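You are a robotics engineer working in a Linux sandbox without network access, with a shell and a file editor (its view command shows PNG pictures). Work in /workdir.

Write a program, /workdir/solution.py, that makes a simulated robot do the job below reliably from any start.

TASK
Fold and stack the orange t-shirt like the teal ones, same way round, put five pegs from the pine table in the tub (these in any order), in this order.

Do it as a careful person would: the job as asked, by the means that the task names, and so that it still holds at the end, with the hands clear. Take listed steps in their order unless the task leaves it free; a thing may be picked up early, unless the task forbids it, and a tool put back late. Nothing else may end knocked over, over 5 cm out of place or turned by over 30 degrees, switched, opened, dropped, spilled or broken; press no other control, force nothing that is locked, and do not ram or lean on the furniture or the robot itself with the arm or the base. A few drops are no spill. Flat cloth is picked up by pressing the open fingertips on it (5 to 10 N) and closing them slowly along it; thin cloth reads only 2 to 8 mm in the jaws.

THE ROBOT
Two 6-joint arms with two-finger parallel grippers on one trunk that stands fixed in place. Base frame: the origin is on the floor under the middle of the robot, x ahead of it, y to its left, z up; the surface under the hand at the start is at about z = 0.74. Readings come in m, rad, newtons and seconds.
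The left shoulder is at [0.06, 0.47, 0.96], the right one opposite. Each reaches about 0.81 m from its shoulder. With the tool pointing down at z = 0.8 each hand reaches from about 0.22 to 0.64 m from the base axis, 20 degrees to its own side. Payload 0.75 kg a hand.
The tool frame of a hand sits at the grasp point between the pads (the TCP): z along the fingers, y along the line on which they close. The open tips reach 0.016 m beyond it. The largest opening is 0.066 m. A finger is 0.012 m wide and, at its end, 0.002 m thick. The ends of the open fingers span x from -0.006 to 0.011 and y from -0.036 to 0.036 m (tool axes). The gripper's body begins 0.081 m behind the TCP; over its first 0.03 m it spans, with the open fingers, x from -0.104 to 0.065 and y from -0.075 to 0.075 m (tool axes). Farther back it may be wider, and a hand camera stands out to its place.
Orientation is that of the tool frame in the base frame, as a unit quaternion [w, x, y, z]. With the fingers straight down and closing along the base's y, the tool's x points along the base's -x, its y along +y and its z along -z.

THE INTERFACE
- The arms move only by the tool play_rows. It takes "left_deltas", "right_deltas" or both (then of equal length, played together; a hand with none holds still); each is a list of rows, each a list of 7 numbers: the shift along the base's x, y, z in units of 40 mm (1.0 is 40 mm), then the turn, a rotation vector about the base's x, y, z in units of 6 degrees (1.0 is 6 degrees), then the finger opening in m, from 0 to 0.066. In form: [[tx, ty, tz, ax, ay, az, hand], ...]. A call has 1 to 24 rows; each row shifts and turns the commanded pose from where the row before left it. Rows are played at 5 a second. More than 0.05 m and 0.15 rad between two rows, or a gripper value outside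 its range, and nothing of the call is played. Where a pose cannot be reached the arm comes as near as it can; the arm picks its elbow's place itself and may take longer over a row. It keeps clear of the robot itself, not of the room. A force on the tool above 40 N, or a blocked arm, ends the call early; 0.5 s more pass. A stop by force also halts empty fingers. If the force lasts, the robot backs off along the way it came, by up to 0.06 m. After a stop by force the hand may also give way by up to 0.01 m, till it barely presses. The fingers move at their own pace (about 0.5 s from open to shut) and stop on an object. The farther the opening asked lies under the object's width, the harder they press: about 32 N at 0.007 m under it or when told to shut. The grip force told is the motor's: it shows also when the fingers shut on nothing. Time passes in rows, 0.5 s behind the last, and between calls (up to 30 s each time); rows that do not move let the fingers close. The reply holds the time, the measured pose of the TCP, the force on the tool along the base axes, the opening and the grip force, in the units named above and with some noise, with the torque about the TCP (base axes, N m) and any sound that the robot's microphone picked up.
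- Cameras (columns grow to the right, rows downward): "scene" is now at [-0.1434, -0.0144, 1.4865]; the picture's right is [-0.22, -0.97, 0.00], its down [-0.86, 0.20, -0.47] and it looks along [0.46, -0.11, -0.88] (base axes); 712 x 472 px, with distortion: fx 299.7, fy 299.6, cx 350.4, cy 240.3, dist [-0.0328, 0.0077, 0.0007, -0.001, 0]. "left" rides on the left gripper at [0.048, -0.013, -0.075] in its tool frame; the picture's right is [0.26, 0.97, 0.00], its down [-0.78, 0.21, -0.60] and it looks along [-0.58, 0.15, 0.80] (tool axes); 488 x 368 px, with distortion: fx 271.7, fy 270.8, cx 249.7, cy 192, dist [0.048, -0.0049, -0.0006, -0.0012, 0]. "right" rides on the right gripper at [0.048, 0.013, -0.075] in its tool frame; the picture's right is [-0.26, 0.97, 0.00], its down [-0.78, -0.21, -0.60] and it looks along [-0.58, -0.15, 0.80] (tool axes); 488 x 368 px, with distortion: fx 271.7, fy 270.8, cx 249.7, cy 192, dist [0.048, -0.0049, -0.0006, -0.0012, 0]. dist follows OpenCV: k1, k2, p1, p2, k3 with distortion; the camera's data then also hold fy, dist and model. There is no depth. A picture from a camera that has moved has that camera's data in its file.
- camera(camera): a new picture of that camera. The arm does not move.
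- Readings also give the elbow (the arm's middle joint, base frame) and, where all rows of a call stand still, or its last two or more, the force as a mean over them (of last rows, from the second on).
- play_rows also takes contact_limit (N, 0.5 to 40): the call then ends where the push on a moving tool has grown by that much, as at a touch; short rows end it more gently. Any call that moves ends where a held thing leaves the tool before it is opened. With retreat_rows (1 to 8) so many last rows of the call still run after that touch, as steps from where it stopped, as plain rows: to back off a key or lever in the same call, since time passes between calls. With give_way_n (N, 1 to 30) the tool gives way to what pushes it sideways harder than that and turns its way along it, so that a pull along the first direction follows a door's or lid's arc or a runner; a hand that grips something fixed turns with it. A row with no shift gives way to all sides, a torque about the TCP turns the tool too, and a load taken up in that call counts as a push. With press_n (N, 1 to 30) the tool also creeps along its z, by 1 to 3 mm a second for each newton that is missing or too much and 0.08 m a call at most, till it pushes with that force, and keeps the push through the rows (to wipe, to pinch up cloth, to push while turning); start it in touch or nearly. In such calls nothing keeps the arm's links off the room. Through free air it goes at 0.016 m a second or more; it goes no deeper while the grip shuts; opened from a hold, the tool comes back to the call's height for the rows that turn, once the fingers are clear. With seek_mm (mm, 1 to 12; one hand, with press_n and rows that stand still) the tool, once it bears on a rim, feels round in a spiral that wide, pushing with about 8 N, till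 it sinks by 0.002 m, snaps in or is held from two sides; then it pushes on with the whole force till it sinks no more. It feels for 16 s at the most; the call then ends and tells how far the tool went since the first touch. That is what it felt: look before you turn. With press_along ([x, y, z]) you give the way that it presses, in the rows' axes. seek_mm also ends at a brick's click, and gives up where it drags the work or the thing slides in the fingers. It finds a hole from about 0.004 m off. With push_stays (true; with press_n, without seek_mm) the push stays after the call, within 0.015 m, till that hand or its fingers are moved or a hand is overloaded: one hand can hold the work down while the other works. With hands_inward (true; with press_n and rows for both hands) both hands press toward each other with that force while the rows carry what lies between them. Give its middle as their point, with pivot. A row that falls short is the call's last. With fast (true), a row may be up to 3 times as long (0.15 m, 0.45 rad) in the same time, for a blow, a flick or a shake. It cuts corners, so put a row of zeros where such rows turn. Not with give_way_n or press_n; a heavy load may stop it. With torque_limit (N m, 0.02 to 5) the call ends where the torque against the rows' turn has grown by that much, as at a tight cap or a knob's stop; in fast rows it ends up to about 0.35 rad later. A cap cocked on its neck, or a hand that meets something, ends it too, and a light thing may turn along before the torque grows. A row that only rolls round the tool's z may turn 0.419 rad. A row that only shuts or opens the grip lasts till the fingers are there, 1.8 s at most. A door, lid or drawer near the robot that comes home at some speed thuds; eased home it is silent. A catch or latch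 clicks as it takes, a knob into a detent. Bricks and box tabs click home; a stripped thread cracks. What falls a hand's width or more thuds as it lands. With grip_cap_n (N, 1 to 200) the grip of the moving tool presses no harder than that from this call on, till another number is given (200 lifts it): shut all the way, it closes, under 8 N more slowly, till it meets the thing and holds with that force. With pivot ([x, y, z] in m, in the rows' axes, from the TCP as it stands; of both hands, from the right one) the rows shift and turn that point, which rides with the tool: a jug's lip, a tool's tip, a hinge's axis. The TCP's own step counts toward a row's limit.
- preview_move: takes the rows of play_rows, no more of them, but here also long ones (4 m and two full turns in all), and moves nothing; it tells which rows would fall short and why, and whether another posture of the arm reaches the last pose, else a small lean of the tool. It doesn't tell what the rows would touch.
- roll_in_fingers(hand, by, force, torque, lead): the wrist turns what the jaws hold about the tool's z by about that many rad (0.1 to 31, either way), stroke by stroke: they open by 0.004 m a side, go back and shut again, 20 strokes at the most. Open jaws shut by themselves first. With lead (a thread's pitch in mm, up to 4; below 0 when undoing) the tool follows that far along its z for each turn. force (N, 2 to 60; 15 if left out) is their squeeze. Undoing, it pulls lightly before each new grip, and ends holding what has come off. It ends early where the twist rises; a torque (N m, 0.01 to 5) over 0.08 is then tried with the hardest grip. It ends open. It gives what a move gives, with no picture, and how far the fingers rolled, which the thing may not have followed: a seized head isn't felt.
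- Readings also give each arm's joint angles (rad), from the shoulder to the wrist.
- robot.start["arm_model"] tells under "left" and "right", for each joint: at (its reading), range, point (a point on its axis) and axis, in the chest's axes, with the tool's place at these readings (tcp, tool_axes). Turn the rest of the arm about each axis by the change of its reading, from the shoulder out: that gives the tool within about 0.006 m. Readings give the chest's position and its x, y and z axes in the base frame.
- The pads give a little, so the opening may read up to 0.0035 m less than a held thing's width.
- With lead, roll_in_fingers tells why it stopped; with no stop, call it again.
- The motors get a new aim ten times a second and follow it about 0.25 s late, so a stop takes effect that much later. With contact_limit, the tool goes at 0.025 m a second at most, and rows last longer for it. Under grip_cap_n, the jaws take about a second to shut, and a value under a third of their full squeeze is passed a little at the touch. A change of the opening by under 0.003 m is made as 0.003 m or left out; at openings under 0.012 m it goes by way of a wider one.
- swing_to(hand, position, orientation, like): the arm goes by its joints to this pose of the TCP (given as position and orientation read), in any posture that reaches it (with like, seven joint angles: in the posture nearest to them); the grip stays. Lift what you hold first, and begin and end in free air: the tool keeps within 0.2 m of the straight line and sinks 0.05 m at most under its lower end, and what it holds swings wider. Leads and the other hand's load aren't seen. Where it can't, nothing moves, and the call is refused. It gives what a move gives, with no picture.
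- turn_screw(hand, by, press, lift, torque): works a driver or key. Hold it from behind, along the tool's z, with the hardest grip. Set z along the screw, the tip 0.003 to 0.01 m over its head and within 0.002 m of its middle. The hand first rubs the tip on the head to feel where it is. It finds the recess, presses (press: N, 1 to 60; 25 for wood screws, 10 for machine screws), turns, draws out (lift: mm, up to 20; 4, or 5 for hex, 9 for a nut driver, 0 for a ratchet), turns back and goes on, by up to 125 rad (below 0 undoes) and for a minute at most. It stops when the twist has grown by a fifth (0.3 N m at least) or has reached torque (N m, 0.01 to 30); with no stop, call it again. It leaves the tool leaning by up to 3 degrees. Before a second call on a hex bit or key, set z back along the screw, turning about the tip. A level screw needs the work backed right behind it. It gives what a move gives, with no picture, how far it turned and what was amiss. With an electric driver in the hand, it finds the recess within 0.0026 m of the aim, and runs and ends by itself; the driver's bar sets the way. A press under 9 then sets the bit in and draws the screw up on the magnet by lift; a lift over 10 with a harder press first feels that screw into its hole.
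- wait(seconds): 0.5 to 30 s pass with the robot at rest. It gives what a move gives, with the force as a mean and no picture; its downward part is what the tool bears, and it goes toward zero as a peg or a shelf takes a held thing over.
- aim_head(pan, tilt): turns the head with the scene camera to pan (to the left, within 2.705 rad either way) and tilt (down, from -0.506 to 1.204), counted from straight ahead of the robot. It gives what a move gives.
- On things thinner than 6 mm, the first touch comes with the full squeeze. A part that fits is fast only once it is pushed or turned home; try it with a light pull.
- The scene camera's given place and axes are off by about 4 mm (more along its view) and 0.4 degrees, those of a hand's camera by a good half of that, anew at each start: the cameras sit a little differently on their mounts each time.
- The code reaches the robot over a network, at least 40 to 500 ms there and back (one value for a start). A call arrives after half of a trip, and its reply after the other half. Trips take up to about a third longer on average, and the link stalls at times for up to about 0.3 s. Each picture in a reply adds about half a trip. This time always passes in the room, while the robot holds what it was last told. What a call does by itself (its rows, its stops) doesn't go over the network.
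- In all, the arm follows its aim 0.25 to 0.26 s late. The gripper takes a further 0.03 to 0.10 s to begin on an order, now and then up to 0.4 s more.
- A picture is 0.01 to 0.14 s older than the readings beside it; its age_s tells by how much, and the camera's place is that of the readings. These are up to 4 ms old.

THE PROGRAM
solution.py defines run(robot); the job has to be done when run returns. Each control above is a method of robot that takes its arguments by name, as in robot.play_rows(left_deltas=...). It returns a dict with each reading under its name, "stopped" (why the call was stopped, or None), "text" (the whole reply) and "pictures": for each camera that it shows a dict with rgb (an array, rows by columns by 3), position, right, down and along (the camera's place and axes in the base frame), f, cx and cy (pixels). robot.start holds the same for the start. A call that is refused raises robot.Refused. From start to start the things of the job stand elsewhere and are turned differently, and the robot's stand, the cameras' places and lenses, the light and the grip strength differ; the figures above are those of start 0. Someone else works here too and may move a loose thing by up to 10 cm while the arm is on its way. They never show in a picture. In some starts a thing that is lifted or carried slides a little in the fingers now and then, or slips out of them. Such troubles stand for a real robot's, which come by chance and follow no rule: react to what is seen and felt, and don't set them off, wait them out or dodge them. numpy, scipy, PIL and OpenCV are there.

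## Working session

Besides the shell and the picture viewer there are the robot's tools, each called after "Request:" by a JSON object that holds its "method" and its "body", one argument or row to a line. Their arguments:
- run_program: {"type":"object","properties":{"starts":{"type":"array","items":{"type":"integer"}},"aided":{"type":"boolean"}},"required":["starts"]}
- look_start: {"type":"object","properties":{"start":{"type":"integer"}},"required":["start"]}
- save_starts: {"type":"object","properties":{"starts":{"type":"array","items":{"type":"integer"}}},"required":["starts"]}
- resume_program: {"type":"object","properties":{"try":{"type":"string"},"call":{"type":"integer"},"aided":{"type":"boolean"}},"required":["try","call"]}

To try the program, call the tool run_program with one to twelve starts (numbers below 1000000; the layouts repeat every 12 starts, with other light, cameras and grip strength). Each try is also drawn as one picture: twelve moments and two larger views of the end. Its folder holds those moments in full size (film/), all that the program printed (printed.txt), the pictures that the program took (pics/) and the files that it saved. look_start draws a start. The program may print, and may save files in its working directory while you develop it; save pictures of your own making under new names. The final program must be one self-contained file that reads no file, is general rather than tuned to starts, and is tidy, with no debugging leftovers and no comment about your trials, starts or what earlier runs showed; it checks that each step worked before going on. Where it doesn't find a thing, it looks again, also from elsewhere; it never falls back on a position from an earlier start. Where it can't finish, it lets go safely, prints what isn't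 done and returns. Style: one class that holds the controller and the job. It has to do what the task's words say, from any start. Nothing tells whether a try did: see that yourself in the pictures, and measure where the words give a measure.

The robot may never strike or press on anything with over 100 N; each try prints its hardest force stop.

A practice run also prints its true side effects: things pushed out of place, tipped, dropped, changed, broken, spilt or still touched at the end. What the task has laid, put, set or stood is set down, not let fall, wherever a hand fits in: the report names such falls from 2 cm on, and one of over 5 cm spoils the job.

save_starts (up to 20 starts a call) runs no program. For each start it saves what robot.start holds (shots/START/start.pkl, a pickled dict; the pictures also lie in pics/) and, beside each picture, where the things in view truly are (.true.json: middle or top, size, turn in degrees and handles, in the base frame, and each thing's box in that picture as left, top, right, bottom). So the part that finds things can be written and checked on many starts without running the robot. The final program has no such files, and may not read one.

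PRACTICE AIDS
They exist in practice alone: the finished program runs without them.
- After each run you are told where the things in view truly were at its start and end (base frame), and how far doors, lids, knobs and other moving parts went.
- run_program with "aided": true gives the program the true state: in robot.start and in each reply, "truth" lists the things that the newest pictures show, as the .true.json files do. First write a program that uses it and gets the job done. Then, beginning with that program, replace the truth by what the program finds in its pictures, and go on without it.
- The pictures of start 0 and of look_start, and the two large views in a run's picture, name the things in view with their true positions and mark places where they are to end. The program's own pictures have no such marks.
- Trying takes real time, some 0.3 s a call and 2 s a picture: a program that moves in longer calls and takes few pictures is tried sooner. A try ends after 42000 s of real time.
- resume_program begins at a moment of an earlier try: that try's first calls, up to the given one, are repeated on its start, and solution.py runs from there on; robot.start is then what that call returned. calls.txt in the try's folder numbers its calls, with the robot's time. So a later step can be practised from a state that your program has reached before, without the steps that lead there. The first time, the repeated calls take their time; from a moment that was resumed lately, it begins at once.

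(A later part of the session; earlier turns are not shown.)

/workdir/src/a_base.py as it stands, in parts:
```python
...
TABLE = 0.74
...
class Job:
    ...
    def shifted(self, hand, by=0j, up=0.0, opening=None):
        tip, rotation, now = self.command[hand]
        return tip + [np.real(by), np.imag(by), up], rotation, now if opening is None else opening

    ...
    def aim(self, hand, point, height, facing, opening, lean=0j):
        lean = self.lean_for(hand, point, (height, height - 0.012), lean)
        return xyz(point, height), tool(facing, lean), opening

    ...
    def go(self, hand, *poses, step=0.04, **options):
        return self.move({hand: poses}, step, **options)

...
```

```bash
cd /workdir && ls && ls src && cat src/a_base.py
```

```text
colstat.py
dev
dry.py
grips.py
lg.py
lib.py
mk.py
mont.py
pics
runs
shots
snaps.py
solution.py
src
start0
t1.py
t2.py
t3.py
a_base.py
b_shirt.py
v12.py
z_dev.py
"""Fold the orange t-shirt, stack it on the teal pile, then put five pegs in the tub.

Points and directions on the table are complex numbers (x + iy in the base frame) and heights
count from the table top. A frame is (origin, direction); on the shirt the real axis runs from the
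hem to the collar. A hand's pose is (fingertip position, rotation, opening).
"""
import cv2
import numpy as np
from scipy.spatial.transform import Rotation

TABLE = 0.74
HANDS = ('left', 'right')
SIDE = {'left': 1, 'right': -1}
SHOULDER = {'left': 0.06 + 0.47j, 'right': 0.06 - 0.47j}
SHOULDER_Z, UPPER_ARM, FOREARM, WRIST_TO_TIP, TCP_TO_TIP = 0.96, 0.3059, 0.2999, 0.2157, 0.016
OPEN = 0.066
DOWN = Rotation.from_matrix(np.diag([-1.0, 1.0, -1.0]))

# The left half of the flat shirt's outline, from the middle of the hem to the middle of the neck.
HEM, ARMPIT, CUFF_LOW, CUFF_HIGH = 0.1665j, 0.268 + 0.1665j, 0.253 + 0.203j, 0.347 + 0.257j
SEAM, NECK_SIDE, NECK = 0.41 + 0.142j, 0.452 + 0.055j, 0.435 + 0j
FLAT = np.array([0, HEM, ARMPIT, CUFF_LOW, CUFF_HIGH, SEAM, NECK_SIDE, NECK])
# The folded shirt: half its width, its length, its far corner, and the height of the pile.
HALF_WIDTH, LENGTH, CORNER, PILE_TOP = 0.0945, 0.229, 0.433, 0.042
MIDDLE = NECK_SIDE.real - LENGTH / 2
PEG_LENGTH, PEG_WIDTH, PEG_HEIGHT = 0.072, 0.022, 0.016
TUB_SIDE, TUB_HEIGHT = 0.11, 0.045


def unit(z):
    return z / np.abs(z)


def dot(a, b):
    return (a * np.conj(b)).real


def mirror(z, side):
    return np.real(z) + 1j * side * np.imag(z)


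def place(frame, z):
    return frame[0] + frame[1] * z


def local(frame, z):
    return (z - frame[0]) / frame[1]


def xyz(z, height):
    return np.stack(np.broadcast_arrays(np.real(z), np.imag(z), TABLE + np.asarray(height)), -1)


def flat(point):
    return point[..., 0] + 1j * point[..., 1]


def tool(facing, lean=0j):
    """Fingers down and closing across `facing`, then tilted by |lean| rad to point along `lean`."""
    return (Rotation.from_rotvec([np.imag(lean), -np.real(lean), 0])
            * Rotation.from_euler('z', np.angle(facing)) * DOWN)


def border(corners, step=0.012):
    """Points along a line of corners, with the normals to its left."""
    points, normals = [], []
    for a, b in zip(corners[:-1], corners[1:]):
        n = max(1, int(abs(b - a) / step))
        points += [a + (b - a) * (k + 0.5) / n for k in range(n)]
        normals += [1j * unit(b - a)] * n
    return np.array(points), np.array(normals)


def both_sides(left, right=None):
    """The whole outline from its left half and its right half (given as on the left)."""
    return np.r_[left, np.conj(left if right is None else right)[-2::-1]]


def half(corners, side):
    """A piece of the left outline, or the same piece of the right one."""
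    return mirror(np.array(corners), side)[::side]


def folded(near, half_width=HALF_WIDTH):
    """The left half of the outline of a shirt with its sides folded in that begins at `near`."""
    return np.array([near, near + 1j * half_width, CORNER + 1j * half_width, NECK_SIDE, NECK])


def packet_slack(points, normals):
    """A folded shirt may be wider and longer than it should."""
    return [np.abs(normals.imag) > 0.99, np.abs(normals.imag) < 0.99]


class Job:
    def __init__(self, robot):
        self.robot = robot
        self.state = robot.start
        self.command = {hand: (*self.measured(hand), OPEN) for hand in HANDS}
        self.wood = {}
        for camera, picture in robot.start['pictures'].items():
            self.develop(camera, picture)

    # ------------------------------------------------------------------ arms

    def measured(self, hand):
        w, x, y, z = self.state[hand + '_orientation']
        rotation = Rotation.from_quat([x, y, z, w])
        return self.state[hand + '_position'] + rotation.apply([0, 0, TCP_TO_TIP]), rotation

    def lag(self, hand):
        """How far the soft arm has stayed behind its command."""
        return self.command[hand][0] - self.measured(hand)[0]

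    def opening(self, hand):
        return self.state[hand + '_opening']

    def shifted(self, hand, by=0j, up=0.0, opening=None):
        tip, rotation, now = self.command[hand]
        return tip + [np.real(by), np.imag(by), up], rotation, now if opening is None else opening

    @staticmethod
    def reaches(hand, tip, rotation):
        wrist = tip - rotation.apply([0, 0, WRIST_TO_TIP]) - xyz(SHOULDER[hand], SHOULDER_Z - TABLE)
        span = np.linalg.norm(wrist)
        if span > 0.588:
            return False
        bend = np.arccos((UPPER_ARM ** 2 + span ** 2 - FOREARM ** 2) / (2 * UPPER_ARM * span))
        return np.arccos(wrist[2] / span) - bend < 1.38

    def lean_for(self, hand, point, heights, lean=0j, along=None):
        """`lean`, with as much added outward (or along a given line) as the arm needs to get there."""
        outward = unit(point - SHOULDER[hand])
        way = outward if along is None else along * np.sign(dot(along, outward))
        for _ in range(90):
            rotation = tool(1, lean)
            if all(self.reaches(hand, xyz(point, h), rotation) for h in heights):
                break
            lean = lean + 0.02 * way
            lean *= min(1, 0.85 / max(abs(lean), 1e-6))
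        return lean

    def aim(self, hand, point, height, facing, opening, lean=0j):
        lean = self.lean_for(hand, point, (height, height - 0.012), lean)
        return xyz(point, height), tool(facing, lean), opening

    def steps(self, paths, step):
        """Cuts the hands' ways through their poses into rows that they take together."""
        last = {hand: self.command[hand] for hand in paths}
        rows = []
        for poses in zip(*paths.values()):
            goal = dict(zip(paths, poses))
            turn = {h: (goal[h][1] * last[h][1].inv()).as_rotvec() for h in paths}
            need = max(max(np.linalg.norm(goal[h][0] - last[h][0]) / step, np.linalg.norm(turn[h]) / 0.14)
                       for h in paths)
            n = max(1, int(np.ceil(need - 1e-6)))
            for f in np.arange(1, n + 1) / n:
                rows.append({h: (last[h][0] + f * (goal[h][0] - last[h][0]),
                                 Rotation.from_rotvec(f * turn[h]) * last[h][1], goal[h][2]) for h in paths})
            last = goal
        return rows

    def deltas(self, rows):
        arguments = {}
        for hand in rows[0]:
            poses = [self.command[hand]] + [row[hand] for row in rows]
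            tcp = [tip - rotation.apply([0, 0, TCP_TO_TIP]) for tip, rotation, _ in poses]
            arguments[hand + '_deltas'] = [
                np.r_[(tcp[k + 1] - tcp[k]) / 0.04, (pose[1] * poses[k][1].inv()).as_rotvec() / np.radians(6),
                      pose[2]].tolist() for k, pose in enumerate(poses[1:])]
        return arguments

    def move(self, paths, step=0.04, **options):
        """Takes the hands through their poses together. False if the robot stopped on the way."""
        rows = self.steps(paths, step)
        while rows:
            self.state = self.robot.play_rows(**self.deltas(rows[:24]), **options)
            self.command.update(rows[:24][-1])
            for hand in paths:
                if self.state['stopped'] or hand + ' hand out of reach' in self.state['text']:
                    self.command[hand] = (*self.measured(hand), self.command[hand][2])
            if self.state['stopped']:
                return False
            rows = self.steps({hand: [row[hand] for row in rows[24:]] for hand in paths}, step)
        return True

    def go(self, hand, *poses, step=0.04, **options):
        return self.move({hand: poses}, step, **options)

    def lifted(self, hand, height):
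        """The hand's pose raised to this height, drawn in a little if the arm is stretched."""
        tip, rotation, opening = self.command[hand]
        point = flat(tip)
        while not self.reaches(hand, xyz(point, height), rotation) and abs(point - SHOULDER[hand]) > 0.3:
            point -= 0.005 * unit(point - SHOULDER[hand])
        return xyz(point, max(height, tip[2] - TABLE)), rotation, opening

    def park(self, *hands):
        self.move({hand: [self.lifted(hand, 0.14), self.aim(hand, 0.26 + 0.48j * SIDE[hand], 0.28, 1, OPEN)]
                   for hand in hands}, 0.045)

    def watch(self, hand, point, height, distance, facing=1):
        """A hand camera's picture of a place, from as nearly above as the arm can get."""
        side = SIDE[hand]
        for tilt in np.arange(0, 1.2, 0.04):
            rotation = tool(facing, facing * (-0.47 - 0.11j * side) + tilt * unit(point - SHOULDER[hand]))
            camera = xyz(point, height) - distance * rotation.apply([-0.45, 0.11 * side, 0.886])
            tip = camera - rotation.apply([0.048, -0.013 * side, -0.091])
            if self.reaches(hand, tip, rotation):
                break
        self.go(hand, self.lifted(hand, 0.14), (tip, rotation, OPEN), step=0.045)
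        return self.photo(hand)

    @staticmethod
    def stiffness(hand, point):
        return 1400 * (0.47 / np.clip(abs(point - SHOULDER[hand]), 0.3, 0.6)) ** 1.5

    def press(self, targets, force):
        """Sets the fingertips down from just above: targets gives each hand's point and height."""
        self.move({hand: [(xyz(point, height - force / self.stiffness(hand, point)) + self.lag(hand) * [0.8, 0.8, 1],
                           *self.command[hand][1:])] for hand, (point, height) in targets.items()}, 0.012)
        for _ in range(4):
            missing = {hand: force + 5 - self.state[hand + '_contact_force'][2] for hand in targets}
            deeper = {hand: np.clip(need / self.stiffness(hand, targets[hand][0]), -0.004, 0.006)
                      for hand, need in missing.items() if not -8 < need < 3}
            if not deeper:
                break
            self.move({hand: [self.shifted(hand, up=-depth)] for hand, depth in deeper.items()})

    # ------------------------------------------------------------------ cameras

    def develop(self, camera, picture):
        """Adds 'tone': redness, blueness and brightness of each pixel against the bare table."""
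        rgb = cv2.GaussianBlur(picture['rgb'].astype(np.float32), (0, 0), 0.6 if camera == 'scene' else 1.0) + 4
        red, blue, light = np.log(rgb[..., 0] / rgb[..., 1]), np.log(rgb[..., 2] / rgb[..., 1]), rgb.mean(-1)
        wood = (blue < -0.14) & (red > -0.05) & (red < 0.32) & (light > 0.4 * np.percentile(light, 90))
        if wood.mean() > 0.05:
            self.wood[camera] = [np.median(channel[wood]) for channel in (red, blue, light)]
        red0, blue0, light0 = self.wood.get(camera, (0.14, -0.29, np.percentile(light, 80)))
        return dict(picture, camera=camera, tone=np.dstack([red - red0, blue - blue0, light / light0]).astype(np.float32))

    def photo(self, camera):
        return self.develop(camera, self.robot.camera(camera=camera)['pictures'][camera])

    @staticmethod
    def sample(view, points, height):
        """The tones that the picture shows at a 2-D array of table points; black where it has none."""
        ray = xyz(points, height) - view['position']
        depth = np.maximum(ray @ view['along'], 1e-3)
        x, y = ray @ view['right'] / depth, ray @ view['down'] / depth
        k1, k2, p1, p2, k3 = view['dist']
        r = np.minimum(x * x + y * y, 3)
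        gain = 1 + r * (k1 + r * (k2 + r * k3))
        column = view['f'] * (x * gain + 2 * p1 * x * y + p2 * (r + 2 * x * x)) + view['cx']
        row = view['fy'] * (y * gain + p1 * (r + 2 * y * y) + 2 * p2 * x * y) + view['cy']
        tone = cv2.remap(view['tone'], column.astype(np.float32), row.astype(np.float32), cv2.INTER_LINEAR,
                         borderValue=(-0.15, 0.3, 0))
        return tone[..., 0], tone[..., 1], tone[..., 2]

    def colour(self, view, name, points, height):
        """How much each point has of that colour (1 is all of it), and whether anything hides it."""
        red, blue, light = self.sample(view, points, height)
        amount = {'orange': red / 0.4,
                  'teal': np.minimum(-red / 0.66, (0.95 - blue) / 0.4),
                  'blue': np.minimum(blue - 0.25, -2.5 * red) / 0.6,
                  'white': np.minimum(np.minimum(blue / 0.27, (0.6 - blue) / 0.27), light / 1.1)}[name]
        hidden = (light < 0.12) | (light < 0.6) & (blue > 0.16) & (red > -0.35)
        return amount, hidden

    def edges(self, view, name, points, normals, height, reach):
        """How far along each normal the colour ends; NaN where no clear edge is seen."""
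        pitch, clear = (0.001, 7) if view['camera'] == 'scene' else (0.0005, 8)
        t = np.arange(-reach - clear * pitch, reach + clear * pitch, pitch)
        amount, hidden = self.colour(view, name, points[:, None] + t * normals[:, None], np.reshape(height, (-1, 1)))
        found = np.full(len(points), np.nan)
        for i, (a, unseen) in enumerate(zip(amount, hidden)):
            drops = np.nonzero((a[clear:-clear - 1] >= 0.5) & (a[clear + 1:-clear] < 0.5))[0] + clear
            for k in sorted(drops, key=lambda j: abs(t[j])):
                if ((a[k - clear:k - 3] > 0.6).all() and (a[k + 4:k + clear + 1] < 0.45).all()
                        and not unseen[k + 4:k + clear + 1].any()):
                    found[i] = t[k] + pitch * (a[k] - 0.5) / (a[k] - a[k + 1])
                    break
        return found

    @staticmethod
    def skyline(view, points, normals, low, high):
        """The height at which the camera sees an edge: its foot if it faces the camera, else its top."""
        toward = dot(normals, flat(np.array(view['position'])) - points) / (view['position'][2] - TABLE)
        return np.interp(toward, [-0.15, 0.15], [high, low])

    @staticmethod
    def solve(design, gaps, damping):
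        weights = np.ones(len(gaps))
        for _ in range(8):
            x = np.linalg.solve((design.T * weights) @ design + np.diag(damping), (design.T * weights) @ gaps)
            weights = 1 / (1 + ((design @ x - gaps) / 0.003) ** 2)
        return x

    def fit(self, view, name, frame, corners, heights, slack=lambda points, normals: []):
        """Fits an outline to the picture. `slack` gives ways in which it may swell along its normals.

        Returns the frame, how far it swelled in each way, and the share of the outline that matched.
        """
        points, normals = border(corners)
        swell = np.reshape(slack(points, normals), (-1, len(points))).T.astype(float)
        sizes, match = np.zeros(swell.shape[1]), 0.0
        for reach in (0.045, 0.03, 0.02, 0.012, 0.012):
            p, n = place(frame, points + normals * (swell @ sizes)), frame[1] * normals
            gaps = self.edges(view, name, p, n, self.skyline(view, p, n, *heights), reach)
            seen, centre = ~np.isnan(gaps), p.mean()
            if seen.sum() < 8:
                return frame, sizes, 0.0
            design = np.c_[n.real, n.imag, dot(1j * (p - centre), n), swell][seen]
            x = self.solve(design, gaps[seen], [0.05, 0.05, 5e-4] + [0.05] * len(sizes))
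            turn = np.exp(1j * x[2])
            frame = (centre + x[0] + 1j * x[1] + (frame[0] - centre) * turn, frame[1] * turn)
            sizes, match = sizes + x[3:], (np.abs(design @ x - gaps[seen]) < 0.007).sum() / len(points)
        return frame, sizes, match

    def peek(self, hand, name, corners, heights, reach=0.03):
        """How far a piece of outline near the fingers lies from where it is expected, or None."""
        view = self.photo(hand)
        points, normals = border(corners, 0.005)
        offset = 0j
        for span in (reach, 0.012):
            gaps = self.edges(view, name, points + offset, normals, self.skyline(view, points, normals, *heights), span)
            seen = ~np.isnan(gaps)
            if seen.sum() < 5:
                return None
            offset += complex(*self.solve(np.c_[normals.real, normals.imag][seen], gaps[seen], [0.2, 0.2]))
        return offset

    @staticmethod
    def grid(centre, half_x, half_y, pitch):
        """Table points as an image: rows run along x, columns along y."""
        return centre + np.arange(-half_x, half_x, pitch)[:, None] + 1j * np.arange(-half_y, half_y, pitch)

    def search(self, view, name, corners, height, turns, points):
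        """The frame that lays an outline best on that colour, and the share of it that is covered."""
        pitch = (points[1, 0] - points[0, 0]).real
        amount, hidden = self.colour(view, name, points, height)
        image = np.where(hidden, 0, np.where(amount > 0.5, 1, -1)).astype(np.float32)
        centre = complex(corners.real.max() + corners.real.min(), 0) / 2
        size = int(np.abs(corners - centre).max() / pitch) + 2
        image = np.pad(image, size)
        best = (-np.inf, None)
        for direction in np.exp(1j * np.asarray(turns)):
            shape = (corners - centre) * direction / pitch + size * (1 + 1j)
            template = np.zeros((2 * size + 1,) * 2, np.float32)
            cv2.fillPoly(template, [np.round(np.c_[shape.imag, shape.real] * 16).astype(np.int32)], 1, shift=4)
            _, score, _, (column, row) = cv2.minMaxLoc(cv2.matchTemplate(image, template, cv2.TM_CCORR))
            if score / template.sum() > best[0]:
                best = (score / template.sum(), (points[row, column] - centre * direction, direction))
        return best[1], best[0]
```

```bash
cd /workdir && cat src/b_shirt.py && cat src/z_dev.py && cat src/v12.py && cat mk.py && cat dry.py
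```

```text
    # ------------------------------------------------------------------ cloth handling

    def pinch(self, grips, force=9):
        """Presses open fingers on the cloth and shuts them. Returns where each hand found its place.

        A grip holds: point, height, facing, lean, width, inward (toward the finger that stays put),
        and outline with its heights (a piece of the cloth's edge to aim by). None if that isn't there.
        """
        def above(grip, rise, offset=0j):
            return (xyz(grip['point'] + offset, grip['height'] + rise), tool(grip['facing'], grip['lean']), grip['width'])

        low = {hand: grip['heights'][1] + 0.02 for hand, grip in grips.items()}
        self.move({hand: [self.aim(hand, g['point'], 0.15, g['facing'], g['width'], g['lean']),
                          above(g, low[hand] + 0.04), above(g, low[hand])] for hand, g in grips.items()})
        offsets = {hand: self.peek(hand, 'orange', g['outline'], g['heights']) for hand, g in grips.items()}
        if None in offsets.values():
            return None
        if max(map(abs, offsets.values())) > 0.004:
            self.move({hand: [above(g, low[hand] + 0.012, offsets[hand]), above(g, low[hand] - 0.004, offsets[hand])]
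                       for hand, g in grips.items()})
        self.press({hand: (g['point'] + offsets[hand], g['height']) for hand, g in grips.items()}, force)
        paths = {}
        for hand, grip in grips.items():
            tip, rotation, width = self.command[hand]
            across = rotation.apply([0, 1, 0])
            across *= np.sign(dot(flat(across), grip['inward'])) * width / 2 * grip['anchor']
            paths[hand] = [(tip + f * across, rotation, width * (1 - f)) for f in (0.2, 0.4, 0.6, 0.8, 1, 1, 1, 1)]
            if not grip['anchor']:
                paths[hand] = [(tip, rotation, 0)]
        self.move(paths)
        return offsets

    def let_go(self, *hands, opening=0.03):
        """Opens the fingers and draws them back along their length."""
        self.move({hand: [self.shifted(hand, opening=opening)] for hand in hands})
        paths = {}
        for hand in hands:
            tip, rotation, _ = self.command[hand]
            paths[hand] = [(tip - rotation.apply([0, 0, 0.06]), rotation, opening)]
        self.move(paths, 0.025)

    def slide(self, start, goal, facing, turn, width, height):
        """Drags cloth over the table under the pressed fingertips of the right hand."""
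        lean = self.lean_for('right', max(start, goal, key=lambda z: abs(z - SHOULDER['right'])), (-0.02, 0.06))
        self.go('right', self.aim('right', start, 0.15, facing, width, lean),
                *[(xyz(start, height + rise), tool(facing, lean), width) for rise in (0.07, 0.035)])
        self.press({'right': (start, height)}, 4)
        self.go('right', (xyz(goal, self.command['right'][0][2] - TABLE), tool(facing * turn, lean), width),
                step=0.015, press_n=4, press_along=[0, 0, -1])
        tip, rotation, _ = self.command['right']
        tip = np.r_[tip[:2], self.measured('right')[0][2] - 4 / self.stiffness('right', goal) - 0.004]
        self.command['right'] = (tip, rotation, width)
        self.go('right', self.lifted('right', 0.07))

    # ------------------------------------------------------------------ the shirt

    def survey(self):
        self.park(*HANDS)
        return self.photo('scene')

    def find(self, view, name, corners, heights, slack=lambda points, normals: [], near=None):
        """Searches the table for an outline, or the neighbourhood of a frame, and fits it there."""
        if near is None:
            turns, points = np.arange(-48, 49, 6), self.grid(0.52 - 0.15j, 0.36, 0.7, 0.006)
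        else:
            middle = place(near, (corners.real.min() + corners.real.max()) / 2)
            turns, points = np.degrees(np.angle(near[1])) + np.arange(-28, 29, 4), self.grid(middle, 0.36, 0.4, 0.006)
        frame, cover = self.search(view, name, corners, np.mean(heights), np.radians(turns), points)
        frame, sizes, match = self.fit(view, name, frame, corners, heights, slack)
        return frame, sizes, cover, match

    def find_shirt(self, view, done):
        """The frame of the shirt, of which the sides in `done` are folded in."""
        halves = [folded(0) if side in done else FLAT for side in (1, -1)]

        def slack(points, normals):
            on = [(normals.imag * side > 0.99) & (side in done) for side in (1, -1)]
            if len(done) < 2:
                return [on[1], on[1] * (1 - points.real / CORNER)]
            return [on[0] | on[1], (on[0] | on[1]) * (1 - points.real / CORNER), normals.real < -0.99]

        return self.find(view, 'orange', both_sides(*halves), (0.003, 0.008 if done else 0.004), slack)

    def cuff_grip(self, frame, side):
        V = self.V
        inward = mirror(0.5 - 0.866j, side)
        point = place(frame, mirror((CUFF_LOW + CUFF_HIGH) / 2, side) + inward * (V['w'] / 2 + V['in']))
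        facing = frame[1] * inward * 1j * side
        return dict(point=point, height=0.002, facing=facing, width=V['w'], inward=frame[1] * inward, anchor=V['anchor'],
                    lean=self.lean_for('right', point, (-0.015, 0.06), along=facing), heights=(0.003, 0.003),
                    outline=place(frame, half([0.2 + HEM, ARMPIT, CUFF_LOW, CUFF_HIGH], side)))

    def fold_side(self, frame, side):
        """Pinches a cuff and lays that side of the shirt over its back."""
        V = self.V
        grip = self.cuff_grip(frame, side)
        offsets = self.pinch({'right': grip})
        if offsets is None or self.opening('right') < 0.0012:
            self.let_go('right')
            return False
        frame = (frame[0] + offsets['right'], frame[1])
        held = local(frame, grip['point'] + offsets['right'] + grip['inward'] * grip['width'] / 2)
        goal = place(frame, np.conj(held) + 2j * side * V['line'] + V['du'] + (0 if V['anchor'] else 0.008j * side))
        start, over = flat(self.command['right'][0]), -1j * side * frame[1]
        top, end = V['hf'] * (abs(held.imag) - V['line']), V['end'][side > 0]
        turn = np.angle(frame[1] ** 2 / grip['facing'] ** 2)
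        path = [(xyz(start, 0.012), self.command['right'][1], 0)]
        for f in np.linspace(0, 1, 12)[1:]:
            point = start + (goal - start) * (f / 2 + (1 - np.cos(np.pi * f)) / 4)
            height = 0.012 + (end - 0.012) * f + (top - (0.012 + end) / 2) * np.sin(np.pi * f)
            path.append(self.aim('right', point, height, grip['facing'] * np.exp(1j * turn * f), 0,
                                 grip['lean'] * (1 - f) - over * V['lean'] * f))
        carried = self.go('right', *path, step=0.047)
        self.go('right', self.shifted('right', up=0.7 * np.clip(self.lag('right')[2], -0.012, 0.012), opening=V['ro']))
        sweep = V['sweep'] * over * np.exp(1j * side * V['sdir'])
        self.go('right', self.shifted('right', sweep, 0.004), self.shifted('right', 1.1 * sweep, 0.045), step=0.025)
        return carried

    def shift_shirt(self, frame, goal, how):
        if how == 'two':
            for at, pivot in ((0.36, 0.10), (0.10, 0.36)):
                start, target = place(frame, at), place(goal, at)
                direction = unit((target - place(frame, pivot)) / (at - pivot))
                self.slide(start, target, frame[1] * 1j, direction / frame[1], 0.02, 0.006)
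                frame = (target - direction * at, direction)
        else:
            self.slide(place(frame, how), place(goal, how), frame[1] * 1j, goal[1] / frame[1], OPEN, 0.004)

    def hem_grip(self, frame, hand, corner):
        V, side = self.V, SIDE[hand]
        facing = frame[1] * -1j * side * np.exp(-1j * side * V['diag'])
        inward = facing * 1j * side
        point = place(frame, corner + mirror(0.003 - 0.003j, side) + mirror(0.707 - 0.707j, side) * (V['hL'] - V['hw'] / 2))
        edge = corner.real + 1j * abs(corner.imag)
        return dict(point=point, height=0.004, facing=facing, width=V['hw'], inward=inward, anchor=V['hanchor'],
                    lean=self.lean_for(hand, point, (-0.015, 0.07), 0.44 * facing, along=facing), heights=(0.005, 0.01),
                    outline=place(frame, half([corner.real + 0.02j, edge, edge + 0.07], side)))

    def hem_shift(self, frame):
        """The frame at which the left hand reaches both the hem and the place where it is laid."""
        origin, direction = frame
        for _ in range(40):
            laid = origin + direction * (self.V['collar'] - origin.real) / direction.real + direction * (-0.03 + 0.07j)
            if abs(origin + direction * (0.015 + 0.08j) - SHOULDER['left']) < 0.655 and abs(laid - SHOULDER['left']) < 0.695:
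                break
            origin += 0.005j
        if origin == frame[0] and origin.real > 0.2:
            return None
        return complex(max(origin.real, 0.24), origin.imag), direction

    def fold_hem(self, frame, sizes):
        """Both hands take the hem, draw the shirt nearer and lay the hem on the shoulders."""
        V = self.V
        wide, taper, longer = sizes
        grips = {hand: self.hem_grip(frame, hand, mirror(-np.clip(longer, -0.02, 0.01) + 1j * (HALF_WIDTH + wide + taper), SIDE[hand]))
                 for hand in HANDS}
        offsets = self.pinch(grips)
        if offsets is None or min(map(self.opening, HANDS)) < 0.0008:
            self.let_go(*HANDS)
            return None
        held = {hand: local(frame, flat(self.command[hand][0])) for hand in HANDS}
        spread = (held['left'] - held['right']).imag / 2 - V['slack']

        def both(frame, u, height, f):
            poses = {}
            for hand, grip in grips.items():
                side = SIDE[hand]
                facing = grip['facing'] * np.exp(1j * side * f * (V['diag'] + V['diag1']))
                poses[hand] = self.aim(hand, place(frame, u + 1j * side * spread), height, facing, 0,
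                                       grip['lean'] * (1 - f) - 0.38j * side * frame[1] * f)
            return poses

        def carry(*stops):
            return self.move({hand: [stop[hand] for stop in stops] for hand in HANDS}, 0.03)

        back = (V['hx'] - frame[0].real) / frame[1].real
        top = np.interp(V['collar'] - V['hx'], [0.22, 0.25, 0.305, 0.33], [0.28, 0.25, 0.22, 0.2])
        first = {hand: (xyz(flat(self.command[hand][0]), 0.03), self.command[hand][1], 0) for hand in HANDS}
        good = carry(first, both(frame, max(back, 0.01), 0.13, 0.1), both(frame, back, top, 0.3))
        frame = (place(frame, back + V['collar'] - V['hx'] - NECK.real), frame[1])
        good = good and carry(both(frame, 0.215, 0.19, 0.6), both(frame, 0.29, 0.1, 1))
        shoulders = both_sides(folded(0.36))[1:-1]
        found, _, match = self.fit(self.photo('scene'), 'orange', frame, shoulders, (0.004, 0.008),
                                   lambda points, normals: [np.abs(normals.imag) > 0.99])
        self.note('collar', frame, found, match)
        if match > 0.3:
            frame = (place(found, NECK) - frame[1] * NECK, frame[1])
        good = good and carry(both(frame, 0.355, 0.065, 1))
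        for hand in HANDS:
            self.peek(hand, 'orange', place(frame, half([0.39 + 1j * (HALF_WIDTH + wide), CORNER + 1j * (HALF_WIDTH + wide), NECK_SIDE, NECK], SIDE[hand])), (0.004, 0.008))
        good = good and carry(both(frame, V['ue'], 0.026, 1))
        self.let_go(*HANDS, opening=0.025)
        return frame

    def find_packet(self, view, near, base=0.0):
        return self.find(view, 'orange', both_sides(folded(NECK_SIDE.real - LENGTH)), (base + 0.008, base + 0.02), packet_slack, near)

    def find_pile(self, view, near=None):
        return self.find(view, 'teal', both_sides(folded(NECK_SIDE.real - LENGTH)), (0.008, 0.034), packet_slack, near)

    def turn_onto_pile(self, frame, sizes, pile):
        """Takes the folded shirt by its left edge and turns it over, like a page, onto the pile."""
        V = self.V
        half_width = HALF_WIDTH + sizes[0]
        right = -1j * frame[1]
        for deeper in (0, 0.006, 0.012):
            point = place(frame, MIDDLE + V['tu'] + 1j * (half_width - V['tL'] - deeper + (V['tw'] + deeper) / 2))
            grip = dict(point=point, height=0.003 + V['tw'] / 2 * np.sin(V['scoop']), facing=frame[1], width=V['tw'] + deeper, inward=right,
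                        anchor=V['tanchor'], lean=self.lean_for('right', point, (-0.015, 0.08), right * V['scoop'], frame[1]),
                        outline=place(frame, MIDDLE + np.array([-0.08, 0.05]) + 1j * half_width), heights=(0.008, 0.025))
            offsets = self.pinch({'right': grip}, 11)
            if offsets is None:
                return False
            start = flat(self.command['right'][0])
            self.go('right', (xyz(start, 0.015), self.command['right'][1], 0))
            if self.opening('right') > 0.0041:
                break
            self.let_go('right', opening=0.05)

        def over_pile(across, height, lean):
            return self.aim('right', place(pile, MIDDLE + V['tu'] + 1j * across), height, pile[1], 0, 1j * pile[1] * lean)

        turning = [self.aim('right', start + right * V['rad'] * (1 - np.cos(a)), 0.015 + V['rad'] * np.sin(a), frame[1], 0,
                            grip['lean'] * np.cos(a)) for a in np.radians([18, 36, 54, 72, 90])]
        if V['path'] == 'low':
            stages = [[self.aim('right', start + right * d, h, frame[1], 0) for d, h in ((0.03, 0.06), (0.06, 0.085), (0.1, 0.1))],
                      [over_pile(0.2, 0.125, 0.3)], [over_pile(0.05, 0.125, V['el'])]]
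        elif V['path'] == 'brush':
            stages = [turning, [self.aim('right', start + right * V['rad'], 0.22, frame[1], 0), over_pile(0.17, 0.21, V['el'])],
                      [over_pile(0.1, 0.19, V['el']), over_pile(0.04, 0.17, V['el']), over_pile(-0.02, 0.125, V['el'])]]
        else:
            stages = [turning, [self.aim('right', start + right * V['rad'], 0.25, frame[1], 0), over_pile(0.11, 0.25, V['el'])],
                      [over_pile(0.08, 0.225, V['el']), over_pile(0.03, 0.19, V['el']), over_pile(-0.025, 0.135, V['el'])]]
        for stage in stages:
            self.go('right', *stage, step=0.03)
            self.note('carry')
        self.go('right', over_pile(-0.075, 0.068, V['el']), step=0.03)
        self.note('laid')
        self.let_go('right', opening=0.035)
        return True

    def shirt(self):
        V = self.V
        self.state = self.robot.aim_head(pan=-0.2, tilt=0.92)
        view = self.survey()
        pile = self.find_pile(view)[0]
        frame = self.find_shirt(view, ())[0]
        self.note('start', frame)
        if V['how'] == 'pre' and self.hem_shift(frame):
            goal = self.hem_shift(frame)
            self.shift_shirt(frame, (goal[0] - 0.02j, goal[1]), 0.245 + 0.06j)
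            frame = self.find_shirt(self.survey(), ())[0]
            self.note('slid', frame)
        for side, done in ((-1, (-1,)), (1, (-1, 1))):
            goal = frame
            while abs(self.cuff_grip(goal, side)['point'] - SHOULDER['right']) > 0.695:
                goal = (goal[0] - (0.005 if goal[0].real > 0.235 else 0.005j), goal[1])
            if abs(goal[0] - frame[0]) > 0.007:
                self.shift_shirt(frame, goal, 0.245 - 0.01j)
                frame = self.find_shirt(self.survey(), done[:-1])[0]
                self.note('slid', frame)
            for _ in range(3):
                if self.fold_side(frame, side):
                    break
                frame = self.find_shirt(self.survey(), done[:-1])[0]
            frame, sizes, _, _ = self.find_shirt(self.survey(), done)
            self.note('side', frame)
        self.note('strip', frame)
        goal = self.hem_shift(frame)
        if goal:
            self.shift_shirt(frame, goal, 0.26 if V['how'] == 'pre' else V['how'])
            frame, sizes, _, _ = self.find_shirt(self.survey(), done)
            self.note('slid', frame)
        for _ in range(3):
            laid = self.fold_hem(frame, sizes)
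            view = self.survey()
            if laid:
                break
            frame, sizes, _, _ = self.find_shirt(view, done)
        else:
            return False
        frame, sizes, _, _ = self.find_packet(view, laid)
        pile = self.find_pile(view)[0]
        self.note('packet', frame)
        before = self.find_pile(self.watch('right', place(pile, MIDDLE), PILE_TOP, 0.38, pile[1]), pile)
        self.turn_onto_pile(frame, sizes, pile)
        view = self.survey()
        self.find_packet(view, pile, PILE_TOP)
        self.find_packet(self.watch('right', place(pile, MIDDLE), PILE_TOP, 0.38, pile[1]), pile, PILE_TOP)
        self.note('end', pile)


import time
LOG = open('log.txt', 'w')
def say(*a): print(*a, file=LOG, flush=True)
def cz(z, k=3): return f'({z.real:.{k}f},{z.imag:.{k}f})'
def cf(f): return f'{cz(f[0])}@{np.degrees(np.angle(f[1])):.1f}'
class Spy:
    def __init__(s, robot): s.robot, s.start, s.Refused, s.n, s.truth, s.files = robot, robot.start, robot.Refused, 0, {}, {}
    def __getattr__(s, name):
        def call(*a, **k):
            if name != 'preview_move': s.n += 1
            r = getattr(s.robot, name)(*a, **k)
            for t in r.get('truth') or []:
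                s.truth[t['name'] + ('2' if t['name'].startswith('folded') and t['centre'][2] > 0.76 else '')] = t
            return r
        return call
class Dev(Job):
    V = {}
    def move(s, paths, step=0.04, **o):
        import sys
        ok = super().move(paths, step, **o); f = sys._getframe(1)
        while f.f_code.co_name in ('go', 'carry', '<lambda>'): f = f.f_back
        for h in paths:
            r = s.state; z = s.measured(h)[1].apply([0, 0, 1])
            say(f"{f.f_code.co_name:9.9s} #{s.robot.n} t={r['time_s']:.0f} {h[0]} tip={np.round(s.measured(h)[0]-[0,0,TABLE],3).tolist()} lag={np.round(s.lag(h)*1e3).astype(int).tolist()} L={np.degrees(np.arccos(-z[2])):.0f} F={np.round(r[h+'_contact_force']).astype(int).tolist()} o={r[h+'_opening']*1e3:.1f} g={r[h+'_gripper_force']:.0f} {r['stopped'] or ''}".replace(', ', ','))
        for l in s.state['text'].split('\n'):
            if 'short' in l or 'sound' in l or 'heard' in l: say('   !!', l[:200])
        return ok
    def peek(s, hand, name, *a, **k):
        e = super().peek(hand, name, *a, **k); say('   PEEK', f'#{s.robot.n}', hand, name, None if e is None else cz(e * 1e3, 1)); return e
    def find(s, view, name, *a, **k):
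        r = super().find(view, name, *a, **k); say('   FIND', f'#{s.robot.n}', view['camera'], name, cf(r[0]), 'mid', cz(place(r[0], MIDDLE)), np.round(r[1] * 1e3).tolist(), round(r[2], 2), round(r[3], 2)); return r
    def note(s, tag, frame=None, *more):
        if tag in ('carry', 'laid'):
            s.photo('scene' if tag == 'laid' else 'left'); return
        t = s.robot.truth.get('orange t-shirt')
        uv = lambda p: cz(local(frame, complex(*p[:2])))[:-1] + f',{p[2]-TABLE:.3f})'
        if t: say('   SHIRT', tag, 'own', *map(uv, t['own_corners']), 'neck', uv(t['neck']), f"top {t['top_z']-TABLE:.3f} mid", uv(t['centre']), *([cf(frame), cf(more[0]), more[1]] if more else []))
        if tag == 'end':
            if t: say('   CORNERS', *map(uv, t['corners']))
            for k, t in s.robot.truth.items():
                if k.startswith('folded'): say('   PILE', t['centre'], t['yaw'] + 90)
        if tag in ('strip', 'packet'):
            say('   SNAP', tag, s.robot.n + 2, cf(frame))
            s.watch('right', place(frame, 0.26 if tag == 'strip' else MIDDLE), 0.01, 0.42 if tag == 'strip' else 0.36, frame[1])
        if tag == 'packet': s.go('left', s.aim('left', 0.40 + 0.10j, 0.2, -1j, OPEN, -0.6j))
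def run(robot):
    n = START.get(tuple(robot.start['right_position']))
    job = Dev(Spy(robot)); job.V = variant(n); say(n, job.V); job.V = {**BASE, **job.V}
    job.run() if hasattr(job, 'run') and not job.V.get('only') else getattr(job, job.V.get('only', 'shirt'))()
D = np.radians
BASE = {'w': 0.036, 'in': 0.003, **dict(anchor=1, line=0.099, du=0.018, hf=0.55, end=(0.016, 0.026), lean=D(35), ro=0.012, sweep=0.055, sdir=0.3,
        how=0.26, diag=D(38), diag1=D(45), hw=0.045, hL=0.035, hanchor=1, slack=0.0, collar=0.47, hx=0.19, ue=0.405,
        tu=0, tL=0.035, tw=0.05, scoop=D(8), tanchor=1, rad=0.15, el=D(35), path='brush')}
STARTS = [0, 1, 2, 3, 4, 5, 7, 8, 9, 10, 11, 12]
def variant(n):
    k = STARTS.index(n); V = {}
    V.update([{}, dict(anchor=0), dict(end=(0.016, 0.034)), dict(lean=D(48), end=(0.018, 0.026))][k % 4])
    V.update({0: dict(how=0.26), 1: dict(how='two'), 7: dict(how='two'), 8: dict(how='pre'), 12: dict(how=0.29), 11: dict(how='pre')}.get(n, {}))
    V.update([{}, dict(hanchor=0)][k // 6])
    V.update([dict(path='brush'), dict(path='low'), dict(path='land')][k % 3])
    V.update([dict(tanchor=1), dict(tanchor=0, scoop=D(3))][k // 3 % 2])
    return V
import sys,glob,pickle,os
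c='dev/starts.pkl'
S=pickle.load(open(c,'rb')) if os.path.exists(c) else {}
for f in glob.glob('shots/*/start.pkl'):
    n=int(f.split('/')[1])
    if n not in S.values(): S[tuple(pickle.load(open(f,'rb'))['right_position'])]=n
pickle.dump(S,open(c,'wb'))
parts=sorted(glob.glob('src/[a-d]_*.py'))+['src/z_dev.py','src/'+sys.argv[1]]
open('solution.py','w').write(''.join(open(a).read() for a in parts)+f'\nSTART={S!r}\n')
compile(open('solution.py').read(),'s','exec')
# dry run against a fake robot: catches code errors and row-limit / reach problems
import sys,pickle,numpy as np,os
from scipy.spatial.transform import Rotation as Rot
src=open('solution.py').read(); os.chdir('/tmp')
class Fake:
    class Refused(Exception): pass
    def __init__(s,n): s.start=pickle.load(open(f'/workdir/shots/{n}/start.pkl','rb')); s.r=dict(s.start); s.rows=0
    def play_rows(s,**k):
        s.r=dict(s.r)
        for h in ('left','right'):
            rows=k.get(h+'_deltas')
            if rows is None: continue
            assert 1<=len(rows)<=24; s.rows+=len(rows)
            p=np.array(s.r[h+'_position']); q=s.r[h+'_orientation']; R=Rot.from_quat([*q[1:],q[0]])
            for r in rows:
                d=np.array(r[:3])*0.04; a=np.array(r[3:6])*np.radians(6); assert np.linalg.norm(d)<=0.05 and np.linalg.norm(a)<=0.15 and 0<=r[6]<=0.066,r
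                p=p+d; R=Rot.from_rotvec(a)*R
                w=p-R.apply([0,0,0.1997])-[0.06,0.47*(1 if h=='left' else -1),0.96]; n=np.linalg.norm(w)
                if n>0.6 or np.arccos(w[2]/n)-np.arccos((0.3059**2+n*n-0.2999**2)/(2*0.3059*n))>1.415: print('   reach',h,p.round(3),n.round(3),sys._getframe(4).f_code.co_name,sys._getframe(5).f_code.co_name)
            q=R.as_quat(); s.r.update({h+'_position':p.tolist(),h+'_orientation':[q[3],*q[:3]],h+'_opening':max(r[6],s.thick),h+'_contact_force':[0,0,14]})
        return s.r
    thick=0.012
    def camera(s,camera): return s.start
    def __getattr__(s,n): return lambda **k: s.r
for n in map(int,sys.argv[1].split(',')):
    g={}; exec(src,g); f=Fake(n)
    g['Job'].peek=lambda *a,**k: 0.002+0j
    g['run'](f); print(n,'rows',f.rows)
```

```bash
cd /workdir && python3 - <<'E'
import re
s=open('src/b_shirt.py').read()
s=s.replace("""        self.go('right', self.shifted('right', sweep, 0.004), self.shifted('right', 1.1 * sweep, 0.045), step=0.025)
""","""        facing, height = grip['facing'] * np.exp(1j * turn), self.command['right'][0][2] - TABLE
        self.go('right', self.aim('right', goal + sweep, height + 0.004, facing, V['ro'], -over * V['lean']),
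                self.aim('right', goal + 1.1 * sweep, height + 0.045, facing, V['ro'], -over * V['lean']), step=0.025)
""")
open('src/b_shirt.py','w').write(s)
E
python3 mk.py v12.py && python3 dry.py 0,1,2,3,4,5,7,8,9,10,11,12 2>&1 | awk '{k=$2" "$(NF-1)" "$NF; if($1=="reach"){c[k]++; l[k]=$0} else {for(j in c) print c[j], l[j]; delete c; delete l; print}}'
```

```text
<string>:672: RuntimeWarning: invalid value encountered in arccos
<string>:672: RuntimeWarning: invalid value encountered in arccos
<string>:672: RuntimeWarning: invalid value encountered in arccos
<string>:672: RuntimeWarning: invalid value encountered in arccos
<string>:672: RuntimeWarning: invalid value encountered in arccos
<string>:672: RuntimeWarning: invalid value encountered in arccos
<string>:672: RuntimeWarning: invalid value encountered in arccos
<string>:672: RuntimeWarning: invalid value encountered in arccos
<string>:672: RuntimeWarning: invalid value encountered in arccos
<string>:672: RuntimeWarning: invalid value encountered in arccos
0 rows 504
20    reach left [ 0.209 -0.268  0.869] 0.604 carry fold_hem
12    reach left [ 0.212 -0.269  0.745] 0.612 pinch fold_hem
4    reach left [ 0.189 -0.271  0.745] 0.609 press pinch
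1 rows 521
10    reach right [ 0.476 -0.08   0.747] 0.585 pinch turn_onto_pile
4    reach right [0.52  0.081 0.743] 0.579 pinch fold_side
8    reach right [ 0.496 -0.065  0.746] 0.61 press pinch
2 rows 574
3 rows 570
9    reach right [0.561 0.008 0.743] 0.582 pinch fold_side
4    reach right [0.559 0.026 0.743] 0.595 press pinch
4 rows 489
5 rows 486
7 rows 510
1    reach left [ 0.462 -0.159  0.777] 0.599 let_go fold_hem
4    reach left [ 0.462 -0.159  0.777] 0.599 carry fold_hem
2    reach left [ 0.279 -0.108  0.745] 0.6 pinch fold_hem
4    reach left [ 0.279 -0.108  0.745] 0.6 press pinch
8 rows 540
1    reach right [0.517 0.087 0.77 ] 0.593 go fold_side
10    reach right [0.517 0.087 0.743] 0.596 pinch fold_side
1    reach right [0.29  0.004 1.049] 0.604 park survey
4    reach right [0.509 0.103 0.743] 0.606 press pinch
9 rows 488
9    reach left [ 0.184 -0.26   0.923] 0.601 carry fold_hem
10 rows 559
3    reach left [ 0.332 -0.059  0.806] 0.606 carry fold_hem
3    reach left [ 0.331 -0.059  0.745] 0.619 pinch fold_hem
4    reach left [ 0.331 -0.059  0.745] 0.619 press pinch
11 rows 539
5    reach left [ 0.154 -0.259  0.963] 0.602 carry fold_hem
1    reach left [ 0.172 -0.249  0.745] 0.588 pinch fold_hem
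3    reach left [ 0.172 -0.249  0.745] 0.588 press pinch
12 rows 479
```

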